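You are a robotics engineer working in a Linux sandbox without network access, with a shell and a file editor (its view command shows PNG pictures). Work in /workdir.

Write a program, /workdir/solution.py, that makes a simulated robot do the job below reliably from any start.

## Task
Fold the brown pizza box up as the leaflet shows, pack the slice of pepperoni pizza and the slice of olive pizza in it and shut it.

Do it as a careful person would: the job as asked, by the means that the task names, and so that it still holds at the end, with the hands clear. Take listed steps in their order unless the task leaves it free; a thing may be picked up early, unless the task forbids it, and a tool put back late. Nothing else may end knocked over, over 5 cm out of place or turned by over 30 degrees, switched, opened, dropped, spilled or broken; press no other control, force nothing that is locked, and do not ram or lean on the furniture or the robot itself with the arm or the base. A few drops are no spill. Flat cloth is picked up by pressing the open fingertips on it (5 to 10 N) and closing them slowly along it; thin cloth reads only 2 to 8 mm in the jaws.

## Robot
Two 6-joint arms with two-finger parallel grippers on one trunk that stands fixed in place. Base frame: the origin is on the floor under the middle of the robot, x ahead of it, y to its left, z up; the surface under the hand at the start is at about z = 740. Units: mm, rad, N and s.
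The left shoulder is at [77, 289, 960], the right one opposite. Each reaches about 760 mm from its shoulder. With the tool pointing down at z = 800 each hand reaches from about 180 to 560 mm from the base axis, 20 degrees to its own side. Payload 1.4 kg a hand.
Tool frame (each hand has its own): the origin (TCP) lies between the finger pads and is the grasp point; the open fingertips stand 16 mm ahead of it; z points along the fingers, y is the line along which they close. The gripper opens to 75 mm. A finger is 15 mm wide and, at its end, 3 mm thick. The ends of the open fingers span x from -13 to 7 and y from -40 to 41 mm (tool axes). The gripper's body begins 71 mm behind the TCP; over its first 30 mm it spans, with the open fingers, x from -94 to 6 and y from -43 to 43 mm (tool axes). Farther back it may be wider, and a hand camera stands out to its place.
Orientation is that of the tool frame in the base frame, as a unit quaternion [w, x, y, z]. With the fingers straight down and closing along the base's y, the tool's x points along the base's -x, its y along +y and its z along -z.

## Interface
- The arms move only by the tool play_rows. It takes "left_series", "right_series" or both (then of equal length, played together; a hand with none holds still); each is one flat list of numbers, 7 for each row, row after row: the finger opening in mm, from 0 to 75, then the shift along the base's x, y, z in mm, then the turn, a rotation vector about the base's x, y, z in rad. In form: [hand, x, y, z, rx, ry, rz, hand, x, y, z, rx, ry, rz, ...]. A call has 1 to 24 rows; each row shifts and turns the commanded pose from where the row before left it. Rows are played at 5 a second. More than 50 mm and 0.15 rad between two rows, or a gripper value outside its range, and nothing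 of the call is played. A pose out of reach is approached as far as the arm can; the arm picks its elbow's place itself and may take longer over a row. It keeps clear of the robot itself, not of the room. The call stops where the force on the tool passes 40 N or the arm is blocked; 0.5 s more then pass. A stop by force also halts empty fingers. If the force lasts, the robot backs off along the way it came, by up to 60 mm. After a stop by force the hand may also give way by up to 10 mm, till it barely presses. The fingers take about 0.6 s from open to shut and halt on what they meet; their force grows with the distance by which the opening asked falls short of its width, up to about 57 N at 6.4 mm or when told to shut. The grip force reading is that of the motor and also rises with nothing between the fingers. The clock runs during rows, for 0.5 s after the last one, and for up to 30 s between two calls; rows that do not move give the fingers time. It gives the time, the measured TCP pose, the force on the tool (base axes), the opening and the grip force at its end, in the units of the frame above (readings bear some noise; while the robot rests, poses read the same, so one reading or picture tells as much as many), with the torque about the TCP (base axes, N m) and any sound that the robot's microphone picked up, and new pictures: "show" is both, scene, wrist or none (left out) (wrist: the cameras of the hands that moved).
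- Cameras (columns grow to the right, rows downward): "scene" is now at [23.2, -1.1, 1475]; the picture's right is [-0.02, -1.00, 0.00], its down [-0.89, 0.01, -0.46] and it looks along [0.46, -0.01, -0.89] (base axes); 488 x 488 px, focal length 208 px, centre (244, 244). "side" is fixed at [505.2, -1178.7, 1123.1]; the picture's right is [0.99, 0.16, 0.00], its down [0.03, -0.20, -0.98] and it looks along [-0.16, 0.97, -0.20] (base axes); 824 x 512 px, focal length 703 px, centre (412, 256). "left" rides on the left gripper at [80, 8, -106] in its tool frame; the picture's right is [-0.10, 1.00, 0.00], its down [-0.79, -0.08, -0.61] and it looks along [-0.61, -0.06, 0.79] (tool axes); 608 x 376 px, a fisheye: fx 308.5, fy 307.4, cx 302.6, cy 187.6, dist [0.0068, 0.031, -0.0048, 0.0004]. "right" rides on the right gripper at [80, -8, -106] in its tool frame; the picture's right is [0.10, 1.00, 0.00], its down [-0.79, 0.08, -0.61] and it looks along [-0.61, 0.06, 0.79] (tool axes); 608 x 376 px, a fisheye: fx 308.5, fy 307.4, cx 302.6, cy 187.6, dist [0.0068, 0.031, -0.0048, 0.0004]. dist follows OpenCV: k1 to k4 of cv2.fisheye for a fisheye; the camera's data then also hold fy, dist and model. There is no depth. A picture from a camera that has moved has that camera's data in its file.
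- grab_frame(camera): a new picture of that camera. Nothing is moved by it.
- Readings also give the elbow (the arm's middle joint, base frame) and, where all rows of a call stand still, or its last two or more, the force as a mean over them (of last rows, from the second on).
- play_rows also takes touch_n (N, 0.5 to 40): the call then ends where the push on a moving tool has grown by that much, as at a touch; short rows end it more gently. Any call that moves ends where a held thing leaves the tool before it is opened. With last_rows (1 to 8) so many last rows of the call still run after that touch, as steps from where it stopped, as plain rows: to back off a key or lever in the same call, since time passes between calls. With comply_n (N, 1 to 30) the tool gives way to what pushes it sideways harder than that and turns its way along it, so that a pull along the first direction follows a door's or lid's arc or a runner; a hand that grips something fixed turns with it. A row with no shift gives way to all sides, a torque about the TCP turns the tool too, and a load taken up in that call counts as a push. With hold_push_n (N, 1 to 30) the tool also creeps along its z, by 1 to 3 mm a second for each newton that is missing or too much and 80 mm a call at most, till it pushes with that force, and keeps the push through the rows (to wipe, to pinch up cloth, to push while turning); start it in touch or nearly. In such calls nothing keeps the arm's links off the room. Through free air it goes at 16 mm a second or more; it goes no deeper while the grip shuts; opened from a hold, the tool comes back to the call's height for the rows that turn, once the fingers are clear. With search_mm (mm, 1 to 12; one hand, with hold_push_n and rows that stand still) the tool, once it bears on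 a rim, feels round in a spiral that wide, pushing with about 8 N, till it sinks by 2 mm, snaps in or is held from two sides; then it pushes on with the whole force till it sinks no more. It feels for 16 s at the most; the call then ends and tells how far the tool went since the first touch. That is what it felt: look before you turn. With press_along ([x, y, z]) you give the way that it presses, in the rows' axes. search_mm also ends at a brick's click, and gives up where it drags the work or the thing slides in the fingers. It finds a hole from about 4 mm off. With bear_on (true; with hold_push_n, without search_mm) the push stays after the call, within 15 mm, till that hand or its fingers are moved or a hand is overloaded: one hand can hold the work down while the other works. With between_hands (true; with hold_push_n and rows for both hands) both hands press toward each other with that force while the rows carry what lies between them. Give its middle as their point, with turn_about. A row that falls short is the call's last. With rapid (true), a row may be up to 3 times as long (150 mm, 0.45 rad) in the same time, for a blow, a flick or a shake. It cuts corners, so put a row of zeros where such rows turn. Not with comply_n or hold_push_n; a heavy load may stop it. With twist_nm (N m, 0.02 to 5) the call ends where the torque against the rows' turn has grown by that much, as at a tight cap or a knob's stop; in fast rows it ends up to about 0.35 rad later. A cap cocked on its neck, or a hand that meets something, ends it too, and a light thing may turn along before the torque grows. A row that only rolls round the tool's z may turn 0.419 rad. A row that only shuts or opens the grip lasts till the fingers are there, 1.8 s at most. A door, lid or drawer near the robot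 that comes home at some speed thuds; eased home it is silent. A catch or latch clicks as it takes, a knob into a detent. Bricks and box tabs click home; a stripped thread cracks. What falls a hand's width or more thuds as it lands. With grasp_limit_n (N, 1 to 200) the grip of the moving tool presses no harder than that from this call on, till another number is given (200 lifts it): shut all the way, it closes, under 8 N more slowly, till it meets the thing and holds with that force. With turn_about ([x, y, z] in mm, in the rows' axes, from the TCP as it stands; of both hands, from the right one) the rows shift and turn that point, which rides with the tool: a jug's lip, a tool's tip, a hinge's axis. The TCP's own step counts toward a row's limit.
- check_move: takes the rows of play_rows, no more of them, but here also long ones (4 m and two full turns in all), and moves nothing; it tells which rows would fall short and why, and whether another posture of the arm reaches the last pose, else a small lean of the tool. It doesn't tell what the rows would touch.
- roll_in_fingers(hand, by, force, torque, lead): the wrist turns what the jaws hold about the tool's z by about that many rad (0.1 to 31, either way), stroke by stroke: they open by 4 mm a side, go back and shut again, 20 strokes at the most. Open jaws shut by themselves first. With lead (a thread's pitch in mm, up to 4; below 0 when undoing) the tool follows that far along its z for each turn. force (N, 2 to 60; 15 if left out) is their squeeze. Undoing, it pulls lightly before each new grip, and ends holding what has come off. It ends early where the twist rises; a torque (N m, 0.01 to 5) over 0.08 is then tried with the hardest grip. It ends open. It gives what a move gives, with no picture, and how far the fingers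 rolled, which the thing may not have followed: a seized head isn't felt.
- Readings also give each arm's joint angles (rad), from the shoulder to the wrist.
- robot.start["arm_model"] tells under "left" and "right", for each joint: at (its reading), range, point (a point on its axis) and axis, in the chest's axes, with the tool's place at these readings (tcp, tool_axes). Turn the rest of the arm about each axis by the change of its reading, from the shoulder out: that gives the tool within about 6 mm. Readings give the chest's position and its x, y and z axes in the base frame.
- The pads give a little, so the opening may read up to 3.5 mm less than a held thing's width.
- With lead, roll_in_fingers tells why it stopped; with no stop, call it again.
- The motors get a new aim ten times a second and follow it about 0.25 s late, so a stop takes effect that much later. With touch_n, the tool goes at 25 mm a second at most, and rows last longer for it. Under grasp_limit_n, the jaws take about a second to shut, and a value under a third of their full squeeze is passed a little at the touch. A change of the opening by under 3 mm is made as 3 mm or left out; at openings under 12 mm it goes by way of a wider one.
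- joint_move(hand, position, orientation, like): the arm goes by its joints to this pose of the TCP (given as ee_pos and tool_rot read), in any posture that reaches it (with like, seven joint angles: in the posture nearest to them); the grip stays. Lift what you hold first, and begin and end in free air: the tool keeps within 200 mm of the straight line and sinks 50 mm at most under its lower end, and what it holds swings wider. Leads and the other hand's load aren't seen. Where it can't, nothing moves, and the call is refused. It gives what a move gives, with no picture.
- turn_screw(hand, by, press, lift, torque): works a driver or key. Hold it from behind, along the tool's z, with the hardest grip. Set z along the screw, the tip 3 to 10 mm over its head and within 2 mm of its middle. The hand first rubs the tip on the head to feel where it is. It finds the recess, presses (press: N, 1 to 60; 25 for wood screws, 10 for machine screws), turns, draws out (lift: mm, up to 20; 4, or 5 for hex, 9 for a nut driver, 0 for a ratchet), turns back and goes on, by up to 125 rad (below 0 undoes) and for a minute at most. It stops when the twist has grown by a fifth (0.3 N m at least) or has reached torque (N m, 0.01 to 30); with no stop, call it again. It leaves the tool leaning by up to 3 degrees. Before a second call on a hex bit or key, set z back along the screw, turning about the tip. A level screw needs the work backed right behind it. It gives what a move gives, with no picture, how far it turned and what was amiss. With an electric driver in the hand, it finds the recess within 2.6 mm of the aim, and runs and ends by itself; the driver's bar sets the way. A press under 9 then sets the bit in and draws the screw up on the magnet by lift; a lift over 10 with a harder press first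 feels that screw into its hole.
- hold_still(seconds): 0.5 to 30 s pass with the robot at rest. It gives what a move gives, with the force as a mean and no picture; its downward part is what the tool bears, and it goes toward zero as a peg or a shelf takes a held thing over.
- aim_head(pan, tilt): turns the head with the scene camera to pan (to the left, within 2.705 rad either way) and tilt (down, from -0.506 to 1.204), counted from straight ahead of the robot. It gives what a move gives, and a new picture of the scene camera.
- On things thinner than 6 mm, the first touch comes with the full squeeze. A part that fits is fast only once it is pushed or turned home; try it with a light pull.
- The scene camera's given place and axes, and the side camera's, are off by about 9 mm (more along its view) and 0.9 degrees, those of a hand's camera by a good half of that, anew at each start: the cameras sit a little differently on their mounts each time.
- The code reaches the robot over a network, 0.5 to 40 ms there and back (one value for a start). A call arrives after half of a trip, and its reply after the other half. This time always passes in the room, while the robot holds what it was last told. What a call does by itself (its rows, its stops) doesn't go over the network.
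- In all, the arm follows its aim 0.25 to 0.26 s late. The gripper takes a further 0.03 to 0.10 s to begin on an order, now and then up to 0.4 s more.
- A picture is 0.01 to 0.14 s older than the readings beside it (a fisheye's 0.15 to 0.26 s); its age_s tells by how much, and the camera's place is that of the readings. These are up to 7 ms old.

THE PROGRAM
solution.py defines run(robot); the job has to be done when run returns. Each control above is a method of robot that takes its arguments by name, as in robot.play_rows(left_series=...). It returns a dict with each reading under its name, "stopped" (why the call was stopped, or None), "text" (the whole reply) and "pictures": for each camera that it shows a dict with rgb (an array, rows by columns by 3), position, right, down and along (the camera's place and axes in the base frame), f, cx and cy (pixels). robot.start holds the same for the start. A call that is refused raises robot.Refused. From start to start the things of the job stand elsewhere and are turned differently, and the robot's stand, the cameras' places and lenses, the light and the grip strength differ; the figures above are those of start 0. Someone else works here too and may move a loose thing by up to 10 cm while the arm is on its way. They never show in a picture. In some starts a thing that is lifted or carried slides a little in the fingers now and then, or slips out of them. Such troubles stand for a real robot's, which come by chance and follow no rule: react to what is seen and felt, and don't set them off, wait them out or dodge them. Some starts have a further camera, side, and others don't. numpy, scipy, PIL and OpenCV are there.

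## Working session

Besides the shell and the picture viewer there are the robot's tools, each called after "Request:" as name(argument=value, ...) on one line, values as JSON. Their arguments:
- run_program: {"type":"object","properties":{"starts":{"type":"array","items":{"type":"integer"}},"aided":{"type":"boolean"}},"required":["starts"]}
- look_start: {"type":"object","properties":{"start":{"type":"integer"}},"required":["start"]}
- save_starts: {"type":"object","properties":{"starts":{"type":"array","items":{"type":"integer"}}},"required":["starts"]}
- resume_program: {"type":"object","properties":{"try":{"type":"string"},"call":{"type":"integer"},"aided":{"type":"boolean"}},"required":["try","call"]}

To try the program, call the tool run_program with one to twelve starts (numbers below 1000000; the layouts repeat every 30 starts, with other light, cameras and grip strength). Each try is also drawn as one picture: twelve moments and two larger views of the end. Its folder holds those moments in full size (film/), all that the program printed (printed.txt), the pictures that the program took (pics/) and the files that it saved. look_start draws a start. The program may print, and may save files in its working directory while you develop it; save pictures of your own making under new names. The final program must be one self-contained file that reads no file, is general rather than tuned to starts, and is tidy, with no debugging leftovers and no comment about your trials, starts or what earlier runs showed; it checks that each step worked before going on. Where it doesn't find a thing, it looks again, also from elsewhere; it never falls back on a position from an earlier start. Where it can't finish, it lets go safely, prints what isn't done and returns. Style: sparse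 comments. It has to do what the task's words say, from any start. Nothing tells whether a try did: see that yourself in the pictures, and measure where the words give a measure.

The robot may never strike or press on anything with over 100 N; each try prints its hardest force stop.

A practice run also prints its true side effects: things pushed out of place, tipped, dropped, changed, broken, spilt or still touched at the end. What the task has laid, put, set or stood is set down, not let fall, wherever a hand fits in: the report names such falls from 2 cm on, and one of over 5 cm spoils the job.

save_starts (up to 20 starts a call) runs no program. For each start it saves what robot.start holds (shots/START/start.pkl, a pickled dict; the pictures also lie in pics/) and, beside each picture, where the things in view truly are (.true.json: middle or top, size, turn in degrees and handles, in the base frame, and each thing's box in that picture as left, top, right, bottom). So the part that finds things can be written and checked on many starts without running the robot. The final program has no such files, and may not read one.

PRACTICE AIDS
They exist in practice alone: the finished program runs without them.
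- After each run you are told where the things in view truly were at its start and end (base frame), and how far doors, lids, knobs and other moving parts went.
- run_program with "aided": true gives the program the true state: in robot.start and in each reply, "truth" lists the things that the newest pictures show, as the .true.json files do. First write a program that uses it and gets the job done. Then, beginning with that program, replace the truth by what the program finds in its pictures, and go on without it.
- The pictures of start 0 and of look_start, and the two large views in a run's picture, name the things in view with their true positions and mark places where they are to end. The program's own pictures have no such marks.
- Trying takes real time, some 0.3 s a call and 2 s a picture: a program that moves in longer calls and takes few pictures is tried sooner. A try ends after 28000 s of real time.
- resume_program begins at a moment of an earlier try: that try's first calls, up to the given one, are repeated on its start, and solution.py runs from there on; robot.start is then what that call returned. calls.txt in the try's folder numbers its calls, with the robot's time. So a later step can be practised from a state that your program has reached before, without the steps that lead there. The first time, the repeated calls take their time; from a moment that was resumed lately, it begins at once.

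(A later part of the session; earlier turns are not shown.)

```bash
cd /workdir && cat src/g_job.py
```

```text
KINDS = "pepperoni", "olive"
SLICE_RIM = np.vstack([np.linspace((0, -49.5, 0), (side * 31.4, 44.4, 0), 12) for side in (1, -1)]
                      + [grid(range(-20, 21, 10), [49], [0])])
SIDES, FRONT_EARS, BACK_EARS, WINGS = (
    [(name, 1), (name, -1)] for name in ("side", "front ear", "back ear", "wing"))
FRONT = "front", "top", "inner"
ROLLED = dict.fromkeys((*FRONT, *SIDES, *FRONT_EARS), (90, 0))
UNROLLED = [{**dict(zip(FRONT, folds)), **dict.fromkeys(SIDES, (76, 3)), **dict.fromkeys(FRONT_EARS, (86, 7))}
            for folds in ([(46, 9), (45, 12), (52, 12)], [(45, 9), (38, 12), (5, 8)],
                          [(38, 10), (4, 5), (2, 3)], [(0, 0)] * 3)]
SHUT = {"back": (88, 1), "lid": (94, 3), "flap": (85, 0), **dict.fromkeys(WINGS, (93, 0))}
OPEN = [{"back": (back, 9), "lid": (lid, 9), "flap": (58, 9)}
        for back, lid in ((42, 42), (42, 22), (42, 2), (18, 0))]


def room_in_box(places):
    """How far slices at these places in the box keep from where the wings and the flap go."""
    return (vec(79, 80) - np.abs(placed(places, SLICE_RIM)[..., :2] - vec(0, 2))).min((-1, -2))


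def fingers_fit(place):
    """Whether the open fingers find room beside a slice at that place in the box."""
    return np.abs(placed(place, grid((-48, 48), (-15, 35), [0]))[:, :2]).max() < 80


def free_berths(taken):
    """The best place in the box for each turn of a slice, beside one that is or will be there."""
    berths = []
    for angle in rad(np.arange(0, 360, 30)):
        places = grid(*[np.arange(-48, 49, 6)] * 2, [angle])
        others = placed(places * vec(-1, -1, 1) + np.pi * Z if taken is None else taken[None], SLICE_RIM)
        between = norm(placed(places, SLICE_RIM)[:, :, None] - others[:, None], axis=-1).min((1, 2))
        room = np.minimum(room_in_box(places), between - 11)
        berths.append((places[room.argmax()], room.max()))
    return [(place, room) for place, room in berths if room > 1]


class Job(Rig):
    """The steps of the job; each looks first, acts, and tells whether it has worked."""

    def __init__(self, robot):
        super().__init__(robot)
        self.planner = Planner(self)
        self.walls, self.laid, self.board, self.leaflet = [], set(), None, None

    def track(self, view, hinges=(), held=False):
        return self.box.locate(view, hinges, held) > 0.3

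    def still_picture(self, arm):
        arm.wait(2)
        self.play()
        return self.picture(arm.side)

    def box_picture(self, arm):
        """A hand's picture, in which other things of the card's colour are marked, too."""
        view = self.still_picture(arm)
        view.paint(view.free, placed(self.board, grid((-82, 0, 82), range(-132, 133, 66), (0, 22))), 0)
        if arm.load:
            (p, r), grip = arm.pose(), arm.load[0]
            rim = np.vstack([SLICE_RIM * vec(1.3, 1.2, 1) + height * Z for height in (-8, 24)])
            view.paint(view.free, p + (rim - grip.p) @ grip.r @ r.T, 0)
        return view

    def glance(self, arm, *hinges, held=False):
        return self.track(self.box_picture(arm), hinges, held)

    def look(self, arm, *hinges):
        before = self.box.place
        if not self.glance(arm, *hinges):
            raise Failed("the box can't be made out")
        if apart(before, self.box.place) > 40:
            raise Failed("the box has moved")

    def viewpoint(self, arm, spot, place=None, unlike=(), distances=(110, 160)):
        """Bring a hand's camera over a spot, in a posture near the present one or unlike some."""
        ways = Viewer.ways(spot, distances)
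        marks, q = self.planner.rate(arm, ways, self.box.place if place is None else place)
        marks += np.minimum(self.room(arm, q[:, 0]), 0) * 3
        if len(unlike):
            marks += 12 * np.min([norm((q[:, 0] - old) * vec(1, 1, 1, 1, 2, 0.6), axis=1)
                                  for old in unlike], 0)
        else:
            marks -= 3 * norm(q[:, 0] - arm.q, axis=1)
        if marks.max() < -60:
            raise OutOfReach(f"the {arm.side} camera can't get near")
        self.visit(arm, ways[marks.argmax()].pose, place)

    def inspect(self, arm, spot, *hinges):
        tried = []
        for _ in range(3):
            self.viewpoint(arm, spot, unlike=tried)
            if self.glance(arm, *hinges):
                return
            tried.append(arm.q)
        raise Failed("the box can't be made out")

    def turned_out(self, arm, hoped, *feared):
        """Look whether the box has the folds hoped for."""
        tried = []
        self.box.loosen(3)
        for _ in range(4):
            self.viewpoint(arm, vec(0, -40, 35), unlike=tried)
            state = self.box.recognise(self.box_picture(arm), (hoped, *feared), len(tried) < 2)
            if state:
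                return state is hoped
            tried.append(arm.q)
        raise Failed("the box can't be made out")

    def hand_for(self, place):
        return min(self.arms.values(), key=lambda arm: norm(arm.chain.foot[:2] - place[:2]))

    def overview(self):
        """A scene picture with the arms out of the way, and the box's place in it."""
        for arm in self.arms.values():
            self.park(arm)
        for pan, tilt in ((0.4, 1.1), (-0.4, 1.1), (0, 0.9), (0, 1.1)):
            scene = self.picture("scene")
            place, mark = find_box(scene, self.box.folds)
            if mark > 0.33:
                return scene, vec(*place[:2], wrap(place[2]))
            with suppress(self.robot.Refused, AttributeError):
                self.robot.aim_head(pan=pan, tilt=tilt)
        raise Failed("the box isn't in sight")

    def find_again(self):
        self.box.loosen(8)
        arm = self.hand_for(self.box.place)
        try:
            self.park(self.other(arm))
            self.inspect(arm, 20 * Z)
        except Failed:
            self.box.x[:3] = self.overview()[1]
            self.box.loosen(15)
            self.inspect(self.hand_for(self.box.place), 20 * Z)

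    def survey(self):
        """Find the things, and learn each arm's errors from how its camera sees the flat blank."""
        self.box = Tracker(self.arms)
        scene, first = self.overview()
        self.box.x[:3] = first
        self.box.update(scene, first)
        self.note_surroundings([scene])
        views = []
        for arm in sorted(self.arms.values(), key=lambda arm: -arm.sign * first[1]):
            tried = []
            spots = sorted(grid([0], (-110, -30, 50, 130, 210), [0]),
                           key=lambda spot: norm(placed(first, spot[None]) - arm.chain.foot))
            for spot in (spots[0], spots[3], spots[1], spots[2], spots[0], spots[1]):
                with suppress(OutOfReach):
                    self.viewpoint(arm, spot, unlike=tried, distances=(90, 140) if tried else (190,))
                    view = self.box_picture(arm)
                    self.box.see_fingertips(view)
                    views += [view] * self.box.calibrate(view, 48 if tried else 98)
                    tried.append(arm.q)
            self.park(arm)
        scene, last = self.overview()
        self.note_surroundings([scene, *views])
        return len(views) > 6 and apart(last, self.box.place) < 12

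    def note_surroundings(self, views):
        self.board, self.leaflet = None, None
        self.check_surroundings(views)
        self.edge = find_table_edge(views[0], self.box.place)

    def check_surroundings(self, views):
        self.board = find_board(views[0], self.box.frames(), self.board)[0]
        self.leaflet = find_leaflet(views, self.leaflet)[0]
        self.things = [leaflet_block(self.leaflet), *board_blocks(self.board)]

    def prepare(self, *roles, enough=-7, **options):
        """Choose the hands and ways for a step, and first slide the box to where they reach."""
        self.check_surroundings([self.picture("scene")])
        for _ in range(4):
            _, arms, ways, carry = self.planner.choose(roles, self.walls, enough, **options)
            if not arms:
                break
            if not carry:
                self.park(self.other(arms[-1]))
                return *arms, *ways
            self.carry(*carry)
            enough -= 8
        raise OutOfReach("the hands find no room")

    def carry(self, arm, way, path):
        self.park(self.other(arm))
        if self.walls:
            rest = self.pinch(arm, way, way.wall, 14)
            hold = way.pose(16)
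        else:
            self.visit(arm, way.pose(72))
            self.look(arm)
            self.move(arm, way.pose(12), step=12)
            self.move(arm, way.pose(2, -8 * Z), rows=7)
            ahead = unit(vec(*(path[-1] - path[0])[:2], 0)) @ turn(Z, path[0, 2])
            hold = way.pose(2, 2.5 * ahead - 8 * Z)
        for place in path[1:]:
            self.move(arm, hold, place, step=10)
        self.settle(arm, 3)
        self.box.x[:3] = path[-1]
        self.box.loosen(5 if self.walls else 20)
        arm.withdraw(62, max(arm.opening, 45))
        if self.walls:
            self.box.expect(way.wall, rest, 5)
        if not self.glance(arm):
            self.find_again()

    def pinch(self, arm, way, wall, height, held=False):
        self.visit(arm, way.pose(72, 45, wall=wall, aside=6))
        if held:
            self.glance(arm, held=True)
        else:
            self.look(arm)
        aside = 0 if wall == "front" else 24 * np.cos(rad(self.box.angle(wall)))
        self.move(arm, way.pose(66, 45, wall=wall, aside=aside))
        self.settle(arm, 2.5)
        self.move(arm, way.pose(height, 45, wall=wall, aside=aside / 2), step=10)
        self.settle(arm)
        self.move(arm, way.pose(height, wall=wall), rows=5)
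        self.clench(arm, 8)
        arm.wait(2)
        self.play(grasp_limit_n=30)
        rest = self.box.angle(wall)
        self.box.loosen(4)
        self.box.expect(wall, 88, 3)
        return rest

    def crease(self, hinge, length, top, enough):
        arm, way = self.prepare(Creaser.ways(hinge))
        self.visit(arm, way.pose(0, 75, 22, 75))
        angles = []
        for _ in range(9):
            views = way.views()
            self.move(arm, views[self.planner.rate(arm, views, self.box.place)[0].argmax()].pose, step=15)
            self.look(arm, *{hinge} - self.box.fixed)
            angle = self.box.angle(hinge)
            if angle > enough:
                return True
            in_vain = sum(angle < earlier + 1.5 for earlier in angles)
            if in_vain > 2:
                raise Failed("the crease doesn't take")
            if self.planner.rate(arm, [way], self.box.place)[0][0] < -30 - way.cost:
                break
            angles.append(angle)
            reached = self.stroke(arm, way, length, angle * (angle > (20 if in_vain else 12)), top)
            self.box.expect(hinge, 0.58 * (reached - 16), 12)
            self.box.loosen(4)
        return False

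    def stroke(self, arm, way, length, angle, top):
        """Roll the panel up by its gripped edge or, once it is steep, sweep it over."""
        def put(*where, rows=1, step=30, **forces):
            self.move(arm, way.pose(*where, **forces), rows=rows, step=step)

        out, up = length * upward(angle)[1:]
        back, start, lean = min(70 - out, 44 if top < 160 else 48), 5.5 if angle < 4 else 1, 0
        put(start, 75, back, 62)
        put(start, 75, back, 16, step=10)
        self.settle(arm)
        put(start, 75, back, 7, step=6)
        put(start, 75, back, 5 if angle < 4 else 3, press=18, share=0, rows=3)
        width, reached = back + out, angle
        if angle < 30:
            for i, opening in enumerate(np.arange(72, width - 17, -3)):
                put(start * max(0.4, 1 - i / 11), max(opening, width - 2), back - min(i + 1, 2),
                    opening=opening, press=18, share=0, rows=1 + (opening < width + 4))
            self.play(grasp_limit_n=9)
            width, back = arm.width, np.clip(arm.width + 1 - out, back - 10, back + 5)
        elif angle < 45:
            put(0, width, back, press=23, rows=3)
            self.play(grasp_limit_n=9)
        if angle < 45:
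            put(0, width, back, opening=width - 9, press=23, pull=2)
            arm.wait(3)
            while lean < 31 and reached < 100:
                reached += 3
                _, x, z = back * Y + length * upward(reached)
                width = np.sqrt(max(x * x + z * z - up * up, 100))
                lean = deg(np.arctan2(z, x) - np.arctan2(up, width))
                put(-lean, width - 1, back, opening=width - 8, press=23, roll=min(270, lean * 15), pull=3)
            self.play(grasp_limit_n=16 if angle < 20 else 11)
        if reached - lean > 36 and back > 33:
            top = top if back > 43 else min(top, 132)
            for reached in (*np.arange(reached + 8, top, 8), top):
                reach = min(0.62 * length, 0.545 * back / np.sin(rad(max(reached, 92) - 33)))
                _, x, z = back * Y + reach * upward(reached) - 2 * upward(reached + 90) - CARD / 2 * Z
                over = reached > 115
                lean = min(33, lean + 8, deg(np.arctan2(z, x)) if over else 33)
                width = max((np.hypot(x, z) - 2) * over, (back * Y + length * upward(reached)) @ upward(lean))
                put(-lean, min(width, 75), back, press=np.interp(reached, [130, 170], [23, 18]),
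                    roll=np.interp(reached, [100, 160], [250, -60]), pull=3)
            arm.wait(2)
            self.play(grasp_limit_n=14)
            put(-lean, arm.width, back, press=11, rows=2)
            put(-25, back + 5, back, press=13, roll=100, rows=6)
            put(-12, 72, back, press=12, rows=3)
        arm.line(opening=75, rows=3)
        arm.withdraw(22)
        put(0, 75, back, 66, step=15)
        return reached

    def hold_down(self, arm, way):
        self.visit(arm, way.pose(60))
        self.clench(arm)
        self.move(arm, way.pose(16), step=15)
        self.move(arm, way.pose(5), step=5)
        self.move(arm, way.pose(1, 4), rows=4)
        self.move(arm, way.pose(0, 20))
        self.play()
        self.box.loosen(1.5)

    def fold_ear(self, hinge, enough):
        side, root = PANELS[hinge][:2]
        spots = [(0, -40), (0, 40), *grid((-60, 0, 60), (170, 240, -175)[:2 + (self.box.angle("front") < 10)])]
        arm, holder, way, hold = self.prepare(
            Sweeper.ways(hinge, self.box.folds), Presser.ways(spots, root), enough=-16)
        self.hold_down(holder, hold)
        self.visit(arm, way.hover(-12).off(15 * Z, 75))
        self.look(arm, side, hinge)
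        way.frame, start = panel_frames(None, self.box.folds)[side], self.box.angle(hinge) - 12
        self.move(arm, way.hover(start))
        self.clench(arm)
        self.move(arm, way.pose(start).off(6 * hinge[1] * X), step=10)
        self.settle(arm, 2.5)
        for angle in np.linspace(start, EAR_FOLD, 18):
            self.move(arm, way.pose(angle, np.interp(angle - start, [10, 26], [0, 1.4])))
        arm.wait(2)
        self.play()
< truncated lines 328-490 >
...k(arm)
        self.inspect(holder, vec(0, 60, 40), "back")
        if self.box.angle("back") > 11:
            return True
        self.check_ears()
        return False

    def floor_at(self, place):
        if (np.abs(within(self.box.place, place)[:2]) < 88).all():
            return CARD
        return BOARD[2] * (np.abs(within(self.board, place)) < BOARD + 12)[:2].all()

    def slice_picture(self, arm):
        """A hand's picture, without the red that the box's walls have in the shade."""
        view = self.still_picture(arm)
        for name, (p, r) in list(self.box.frames().items())[1:]:
            view.paint(view.redness, p + PANELS[name][3] @ r.T, 0)
        return view

    def spot_slices(self, arm, kinds, near, span):
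        view, found = self.slice_picture(arm), {}
        for kind in kinds:
            place, _ = find_slice(view, kind, self.floor_at(near), near, span)
            floor = self.floor_at(place)
            place, mark = find_slice(view, kind, floor, place, 50)
            rivals = [slice_score(view, other, floor)(place) for other in KINDS if other != kind]
            if mark > max(0.64, *rivals):
                found[kind] = place
        return found

    def find_slices(self):
        """Look for the slices on the board, in the box, and on the table round them."""
        ends = [self.board + turn(Z, self.board[2]) @ (far * Y) for far in (70, -70)]
        between = [self.board + (self.box.place - self.board) * share for share in (0.35, 0.65)]
        likely = [self.board, self.box.place][::-1 if self.laid else 1]
        found, tried = {}, []
        for again, spot in enumerate([*likely, *ends, *between] * 2):
            arm = self.hand_for(spot)
            self.park(self.other(arm))
            with suppress(OutOfReach):
                self.viewpoint(arm, 20 * Z, spot, tried * (again > 5), (140, 190))
                kinds = [*KINDS, UPTURNED] if again > 5 or UPTURNED in self.laid else KINDS
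                found.update(self.spot_slices(arm, [kind for kind in kinds if kind not in found], spot, 200))
                tried.append(arm.q)
            if len(found) >= len(KINDS):
                break
        return dict(list(found.items())[:len(KINDS)])

    def pack(self):
        places = self.find_slices()
        inside = {kind: within(self.box.place, place) for kind, place in places.items()}
        packed = [kind for kind in places if room_in_box(inside[kind]) > -1
                  and (kind in self.laid or not fingers_fit(inside[kind]))]
        if len(packed) == len(KINDS):
            return True
        kinds = [kind for kind in places if kind not in packed]
        if not kinds:
            raise Failed("a slice isn't in sight")
        kinds = [kind for kind in kinds if self.floor_at(places[kind]) == CARD] or kinds
        berths = free_berths(inside[packed[0]] if packed else None)
        if not berths:
            berths, kinds = free_berths(None), packed
        grips = Server.ways()
        marks = {(arm, kind): self.planner.rate(arm, grips, places[kind])[0]
                 for arm in self.arms.values() for kind in kinds}
        arm, kind = max(marks, key=lambda key: marks[key].max())
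        best = marks[arm, kind].max()
        if best < -11 and any(self.rake(far, places[far]) for far in sorted(kinds, key=lambda k: places[k][0])):
            return False
        ways = [Server(*grip.grip, berth, -mark - room / 2) for berth, room in berths
                for grip, mark in zip(grips, marks[arm, kind]) if mark > best - 7]
        if not ways:
            raise Failed("a slice is out of reach")
        self.serve(*self.prepare(ways, enough=-8, teams=[(arm,)]), kind, places[kind])
        return False

    def sight(self, arm, kind, place, floor):
        """The exact place of a slice that lies just under the fingers, or squashed between them."""
        view = self.still_picture(arm) if arm.load else self.slice_picture(arm)
        found, mark = gauge_slice(view, kind, place, floor, 0.88 if arm.load else 0.99)
        if mark < 0.69 - self.planner.caution / 100 or norm((found - place)[:2]) > 18:
            raise Failed("the slice has moved")
        return found

    def check_hold(self, arm, way, kind):
        """Note how far the slice has slid in the fingers, unless the camera sees it edge on."""
        self.play()
        if way.grip[1] < 20:
            p, r = arm.pose()
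            spin = r @ way.r.T
            x, y, z = p - spin @ way.p
            place = vec(x, y, np.arctan2(spin[1, 0], spin[0, 0]))
            way.slip(within(place, self.sight(arm, kind, place, z - TABLE)))

    def serve(self, arm, way, kind, seen):
        self.visit(arm, way.hover(self.floor_at(seen)), seen)
        place = self.spot_slices(arm, [kind], seen, 130).get(kind)
        if place is None or apart(seen, place) > 35:
            return
        self.take(arm, way, kind, place)
        self.visit(arm, way.pose(85, 0, way.berth))
        self.look(arm)
        with suppress(Failed):
            self.check_hold(arm, way, kind)
        if arm.width < 15:
            raise Failed("the slice has slipped out")
        self.lay(arm, way, self.box.place + turn(Z, self.box.place[2]) @ way.berth)
        self.laid.add(kind)
        self.box.loosen(3)
        self.glance(arm)

    def take(self, arm, way, kind, place):
        floor = self.floor_at(place)
        for height in (32, 18):
            self.move(arm, way.pose(floor + height, 68), place, step=10)
            self.settle(arm, 2)
            place = self.sight(arm, kind, place, floor)
        self.move(arm, way.pose(floor + 15, 66), place)
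        self.move(arm, way.pose(floor, 64), place, step=4)
        self.settle(arm)
        self.laid.discard(kind)
        self.clench(arm, SOFT)
        # Fingertips that drag on the board stop short of the slice.
        self.move(arm, way.pose(floor + 4, 0), place, rows=3)
        self.clench(arm, SOFT)
        if arm.width < 20:
            raise Failed("the fingers missed the slice")
        arm.load = way, place
        self.move(arm, way.pose(floor + 20, 0), place, step=4)
        self.check_hold(arm, way, kind)
        self.move(arm, way.pose(85, 0), place, step=12)

    def lay(self, arm, way, place):
        floor = self.floor_at(place)
        if arm.pose()[0][2] > TABLE + 62:
            self.move(arm, way.pose(62, 0), place, step=12)
            self.settle(arm, 3)
        self.move(arm, way.pose(floor + 9, 0), place, step=10)
        self.settle(arm, 2)
        self.move(arm, way.pose(floor + 1, 0), place, step=3)
        self.play()
        arm.load = None
        arm.grip(arm.width + 12)
        self.play()
        self.move(arm, way.pose(floor + 20, arm.opening), place, step=7)
        self.move(arm, way.pose(85, arm.opening), place, step=15)

    def rake(self, kind, place):
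        """Draw a slice over the board toward the arm; tells whether there was room for that."""
        arm = self.hand_for(place)
        middle = placed(place, vec(0, 12, 0)[None])[0]
        nearest = np.clip(within(self.board, arm.chain.foot), 42 - BOARD, BOARD - 42) * vec(1, 1, 0)
        away = middle - placed(self.board, nearest[None])[0]
        frame = vec(*middle[:2], np.arctan2(away[1], away[0]))
        rim = (placed(place, SLICE_RIM) - middle) @ turn(Z, frame[2])
        edge = rim[np.abs(rim[:, 1]) < 16, 0].max() - 2
        ways = Raker.ways(edge, min(norm(away), 110))
        marks = self.planner.rate(arm, ways, frame)[0]
        if away @ unit(middle - arm.chain.foot) < 15 or marks.max() < -60 or self.floor_at(place) < BOARD[2]:
            return False
        way = ways[marks.argmax()]
        self.park(self.other(arm))
        self.visit(arm, way.pose(way.start, 52), frame)
        for height in (52, 18):
            self.move(arm, way.pose(way.start, height), frame, step=8)
            if apart(self.spot_slices(arm, [kind], place, 130).get(kind, place), place) > 30:
                break
        else:
            self.move(arm, way.pose(way.start), frame, step=4)
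            self.settle(arm)
            self.move(arm, way.pose(way.end), frame, step=6)
            self.move(arm, way.pose(way.end + 8, 8), frame)
        arm.shift(50 * Z)
        self.play()
        return True

    def shut(self):
        arm, tucker, way, tuck = self.prepare(Lowerer.ways(), Tucker.ways(), enough=-10, moving="back")
        ajar = self.box.angle("lid") > 70
        self.inspect(tucker, vec(0, 0, 40), *["back"] * (not ajar))
        with self.trying():
            if ajar:
                self.visit(tucker, tuck.pressing(70))
                self.press_lid(tucker, tuck)
            else:
                self.lower_lid(arm, tucker, way, tuck)
                self.tuck_flap(arm, tucker, way, tuck)
                self.press_lid(tucker, tuck)
                self.move(arm, way.backing().off(20 * Y))
                arm.shift(50 * Z)
            self.play()
        self.park(arm)
        return self.turned_out(tucker, SHUT, *OPEN) and self.box.angle("lid") > 85

    def lower_lid(self, arm, tucker, way, tuck):
        self.visit(tucker, tuck.holding().off(45 * upward(50, -1)))
        self.move(tucker, tuck.holding().off(10 * upward(50, -1)), step=10)
        self.settle(tucker, 1)
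        self.move(tucker, tuck.holding().off(0), step=4)
        self.move(tucker, tuck.holding(), rows=4)
        self.play(grasp_limit_n=30)
        start = max(2, self.box.angle("back") - 11)
        self.visit(arm, way.raising(start).off(60 * upward(55)))
        for angle in np.linspace(start, 90, 18):
            self.move(arm, way.raising(angle), step=18)
        for angle in range(12, 61, 4):
            self.move(arm, way.lowering(angle))
        self.play()
        tucker.withdraw(0)
        self.move(tucker, tuck.holding().off(vec(0, -60, 4)), step=15)
        self.play()
        self.box.expect("back", 90.5, 0.5)
        self.box.expect("lid", 57, 4)
        self.box.loosen(3)

    def tuck_flap(self, arm, tucker, way, tuck):
        self.visit(tucker, tuck.tucking(57, 55, 0).off(vec(0, -15, 40), 75))
        self.glance(tucker, "lid", "flap", held=True)
        lid, flap = self.box.angle("lid"), self.box.angle("flap")
        self.move(tucker, tuck.tucking(lid, flap, 0).off(25 * Z), rows=3)
        self.move(tucker, tuck.tucking(lid, flap - 14, 0), step=8)
        self.settle(tucker)
        for step in ((lid, flap + 6, 0.5), (lid + 3, flap + 16, 1.3)):
            self.move(tucker, tuck.tucking(*step), rows=3)
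        self.play(grasp_limit_n=20)
        self.move(arm, way.lowering(60).off(vec(0, 25, 30)))
        self.move(arm, way.backing().off(vec(0, 15, 50)))
        self.move(arm, way.backing().off(8 * Y), step=12)
        self.settle(arm)
        self.move(arm, way.backing(), step=4)
        self.play()
        for lid, flap, force in ((64, 80, 2.5), (68, 92, 3.6), (72, 104, 4.5), (76, 104, 4.5), (79, 101, 4)):
            self.move(tucker, tuck.tucking(lid, flap, force), rows=3)
            self.move(arm, way.backing(force * np.sin(rad(lid + flap - 90))), rows=3)
            self.insist(arm, tucker)
        self.move(tucker, tuck.tucking(79, 101, 0).off(vec(0, -10, 3)), rows=3)
        self.move(arm, way.backing(), rows=3)
        self.move(tucker, tuck.pressing(55).off(-20 * Y, 34))

    def press_lid(self, tucker, tuck):
        self.move(tucker, tuck.pressing(50), rows=3)
        self.move(tucker, tuck.pressing(28), step=8)
        self.move(tucker, tuck.pressing(0, 3), step=5)
        self.insist(tucker)
        tucker.withdraw(50)

    def let_go(self):
        """Put back what is held, and lift the fingers off the work."""
        for arm in self.arms.values():
            if arm.rows:
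                arm.forget_plan()
        for arm in sorted(self.arms.values(), key=lambda arm: -arm.width):
            if arm.load and arm.width > 15:
                way, place = arm.load
                if norm(arm.pose()[0][:2] - place[:2]) > 40:
                    self.move(arm, Pose(vec(*arm.pose()[0][:2], 85), arm.pose()[1]), np.zeros(3), step=12)
                    self.visit(arm, way.pose(85, 0), place)
                self.lay(arm, way, place)
            arm.load = None
            if self.room(arm, arm.q_plan) < -5:
                arm.retreat()
            self.play(grasp_limit_n=20)

    def achieve(self, what, tries, step, *details):
        self.planner.caution, lost = 0, False
        for _ in range(tries):
            try:
                if lost:
                    self.let_go()
                    if step != self.survey:
                        self.find_again()
                lost = False
                if step(*details):
                    return
            except TROUBLES as trouble:
                self.report(trouble)
                lost = True
        raise Failed(what)

    @contextmanager
    def trying(self):
        """After a move that fails, go on with the fingers clear of the work."""
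        try:
            yield
        except TROUBLES as trouble:
            self.report(trouble)
            self.let_go()

    def report(self, trouble):
        print("Trouble:", trouble)
        self.planner.caution = 0 if isinstance(trouble, OutOfReach) else min(self.planner.caution + 5, 12)

    def finish(self):
        for _ in range(3):
            with suppress(*TROUBLES):
                self.let_go()
                for arm in self.arms.values():
                    self.park(arm)
                return

    def make_room(self):
        self.prepare(Roller.ways(), SideHolder.ways(), enough=-11)
        return True

    def raise_side(self):
        sides = [hinge for hinge in SIDES if hinge not in self.walls]
        hinge = max(sides, key=lambda side: self.planner.choose([Creaser.ways(side)])[0])
        if self.crease(hinge, 48.2, 142, 72):
            self.walls.append(hinge)
        return len(self.walls) == 2

    def check_ears(self):
        arm = self.hand_for(placed(self.box.place, 80 * Y[None])[0])
        self.park(self.other(arm))
        self.inspect(arm, vec(0, 80, 25), *BACK_EARS)
        return all(self.box.angle(ear) > 80 or self.fold_ear(ear, 80) for ear in BACK_EARS)

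    def steps(self):
        yield "find the things", 4, self.survey
        yield "raise the side walls", 10, self.raise_side
        yield "make room for the front wall", 4, self.make_room
        for ear in FRONT_EARS + BACK_EARS:
            yield f"fold the {ear[0]}s in", 6, self.fold_ear, ear, 76
        yield "roll the front wall over", 5, self.fold_front
        yield "press its tabs home", 4, self.latch
        yield "keep the back ears in", 5, self.check_ears
        for wing in WINGS:
            yield "raise the lid's wings", 6, self.crease, wing, 38, 180, 84
        yield "raise the lid's flap", 5, self.crease, "flap", 39, 115, 48
        yield "raise the back wall", 5, self.raise_back
        yield "pack the slices", 14, self.pack
        yield "shut the lid", 6, self.shut
```

```bash
cd /workdir && sed -n 326,496p src/g_job.py
```

```text
        arm.wait(2)
        self.play()
        for angle in np.linspace(EAR_FOLD - 20, 80, 4):
            self.move(arm, way.pose(angle, 0))
        self.play()
        for hand in (arm, holder):
            hand.withdraw(0)
            hand.shift(72 * Z, step=20)
        self.box.expect(hinge, 84, 10)
        self.box.expect(side, self.box.angle(side) - 4, 5)
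        self.box.loosen(2)
        self.park(holder)
        self.inspect(arm, root * vec(0.6, 1, 0) + 20 * Z, side, hinge)
        return self.box.angle(hinge) > enough

    def fold_front(self):
        arm, holder, way, hold = self.prepare(Roller.ways(), SideHolder.ways(), enough=-14, moving="front")
        front, top, inner = (self.box.angle(hinge) for hinge in FRONT)
        self.pinch(holder, hold, SIDES[0], 8)
        holder.withdraw(65, 35)
        self.box.expect(SIDES[0], 77, 3)
        self.pinch(holder, hold, SIDES[1], 8)
        self.inspect(arm, vec(0, -120, 0))
        with self.trying():
            if front < 25:
                self.lift_front(arm, holder, way)
            else:
                self.right_front(arm, holder, way, front, top, inner)
            self.bend_front(arm, holder, way, hold, max(top, 9), max(inner, 6))
            self.roll_front(arm, way, max(inner, 16))
            self.seat_tabs(arm, way)
            self.park(arm)
            holder.withdraw(65, 35)
            self.play()
        self.park(arm)
        return self.turned_out(holder, ROLLED, *UNROLLED)

    def bear_down(self, holder, *force, rows=8):
        holder.line(push=turn(Z, self.box.place[2]) @ force, rows=rows)

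    def lift_front(self, arm, holder, way):
        """Tip the box, so that the shut fingers get under its front edge, and raise that."""
        home = holder.pose()[0] - 1.5 * Z
        holder.shift(20 * Z, push=0.5 * Z, step=6)
        self.settle(holder)
        self.visit(arm, way.under(-212, 55))
        self.clench(arm)
        for y, z in ((-203, 7), (-199, 4)):
            self.move(arm, way.under(y, z), step=8)
            self.settle(arm, 1)
        self.move(arm, way.under(-186, 5, Y), step=4)
        self.move(arm, way.under(-181, 11, (0, 1.5, 0.5)), rows=3)
        self.play()
        holder.line(home, push=-Z, rows=5)
        self.bear_down(holder, 0, -1, -20)
        self.move(arm, way.under(-183, 13, (0, 2.5, 2)), rows=5)
        arm.wait(6)
        for angle in range(10, 91, 5):
            self.move(arm, way.raising(angle))
        self.play()

    def right_front(self, arm, holder, way, front, top, inner):
        """Stand a front wall up again that has sprung back."""
        first = way.rolling(top - 10, inner, 32, -36, 0, 48, front - 10)
        self.visit(arm, first.off(60 * upward(54, -1)))
        self.bear_down(holder, 0, -1, -20)
        self.move(arm, first, step=8)
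        for angle in np.linspace(front, 90.5, 10):
            self.move(arm, way.rolling(top + 5, inner + 5, 32, -36, 2.3, 48, angle), step=8)
        self.play()

    def bend_front(self, arm, holder, way, hold, top, inner):
        """Bend the inner wall over the first ear, and hold it while the holder changes sides."""
        for hinge, angle in zip((*FRONT, *FRONT_EARS), (89, top, inner, 90, 90)):
            self.box.expect(hinge, angle, 3 + top / 10)
        self.box.x[:2] -= 0.6 * holder.lag()[:2]
        self.box.loosen(4)
        if self.glance(arm, "front", held=True) and self.box.angle("front") < 70:
            raise Failed("the front wall stayed down")
        if top < 15:
            self.move(arm, way.rolling(10, 7, 33, -32, 3.5, 48), rows=8)
        self.bear_down(holder, 0, -3, -20)
        for angle in (15, 25, 35, 45):
            self.move(arm, way.rolling(max(angle, top), max(inner, 13), 32, -38, 5, 48), rows=3)
        self.play(grasp_limit_n=25)
        self.move(arm, way.bent(max(inner, 16)), rows=4)
        self.bear_down(holder, 0, 0, -10, rows=4)
        self.play()
        holder.withdraw(65, 35)
        self.play()
        for hinge, angle in zip(("top", "inner", *SIDES, *FRONT_EARS), (60, max(inner, 13), 80, 86, 107, 95)):
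            self.box.expect(hinge, angle, 4)
        self.box.loosen(2)
        self.pinch(holder, hold, SIDES[0], 8, held=True)
        holder.line(holder.pose()[0] - 2 * Z)
        self.bear_down(holder, 0, -3, -20)
        for hinge, angle in zip(("top", SIDES[0], FRONT_EARS[0]), (73, 90, 90)):
            self.box.expect(hinge, angle, 3)
        self.glance(arm, held=True)

    def roll_front(self, arm, way, inner):
        self.move(arm, way.bent(inner, 1), rows=8)
        arm.wait(2)
        self.play()
        self.move(arm, way.rolled(54 + inner), rows=8)
        for angle in np.linspace(64 + inner, 160, 9):
            self.move(arm, way.rolled(angle), rows=3)
            arm.wait(1)
        self.play(grasp_limit_n=25)

    def seat_tabs(self, arm, way):
        """Squeeze the inner wall against the ears, and push its tabs into the slots."""
        for _ in range(4):
            self.move(arm, way.squeezing(3, arm.width + 3), rows=3)
            for share in np.linspace(0.2, 1, 5):
                self.move(arm, way.squeezing(3 - 7 * share, arm.width * (1 - share)), rows=2)
                arm.wait(2)
            self.play(grasp_limit_n=40)
            if arm.width < 10.5:
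                break
        self.move(arm, way.squeezing(5, 0), rows=4)
        self.play()
        for limit, force in ((40, 17), (20, 17), (12, 13), (8, 8), (5, 5), (3, 5), (1, 5)):
            arm.line(opening=0, push=-force * Z, rows=2)
            arm.wait(4)
            self.play(grasp_limit_n=limit)
        arm.withdraw(62, 35)
        self.play(grasp_limit_n=20)

    def latch(self):
        arm, way = self.prepare(Latcher.ways())
        self.visit(arm, way.ridge(35).off(0, 75))
        self.look(arm)
        self.clench(arm)
        self.move(arm, way.ridge(15))
        self.settle(arm, 1)
        self.move(arm, way.ridge(1), step=5)
        self.move(arm, way.ridge(0, 22), rows=12)
        arm.wait(2)
        self.play()
        arm.withdraw(40)
        self.play()
        self.box.loosen(2)
        return self.clicks > 1

    def raise_back(self):
        holds = [way for way in Presser.ways(grid((-40, 0, 40), (-20, 15)), 15 * Y) if way.clears_walls()]
        arm, holder, way, hold = self.prepare(Hoister.ways(WINGS), holds, enough=-10, moving="back")
        self.inspect(holder, 20 * Z)
        self.hold_down(holder, hold)
        wing, start = self.pinch(arm, way, way.wall, 14), self.box.angle("back")
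        for angle in np.linspace(start, way.top, 16):
            self.move(arm, way.raised(angle, 3.5))
        arm.wait(3)
        self.play()
        for angle in np.linspace(way.top, 20, 10):
            self.move(arm, way.raised(angle))
        arm.withdraw(50, 30)
        self.play()
        holder.withdraw(0)
        holder.shift(72 * Z, step=20)
        self.box.expect(way.wall, wing, 3)
        self.box.expect("back", 20, 8)
        self.box.loosen(3)
        self.park(arm)
        self.inspect(holder, vec(0, 60, 40), "back")
        if self.box.angle("back") > 11:
            return True
        self.check_ears()
        return False
```

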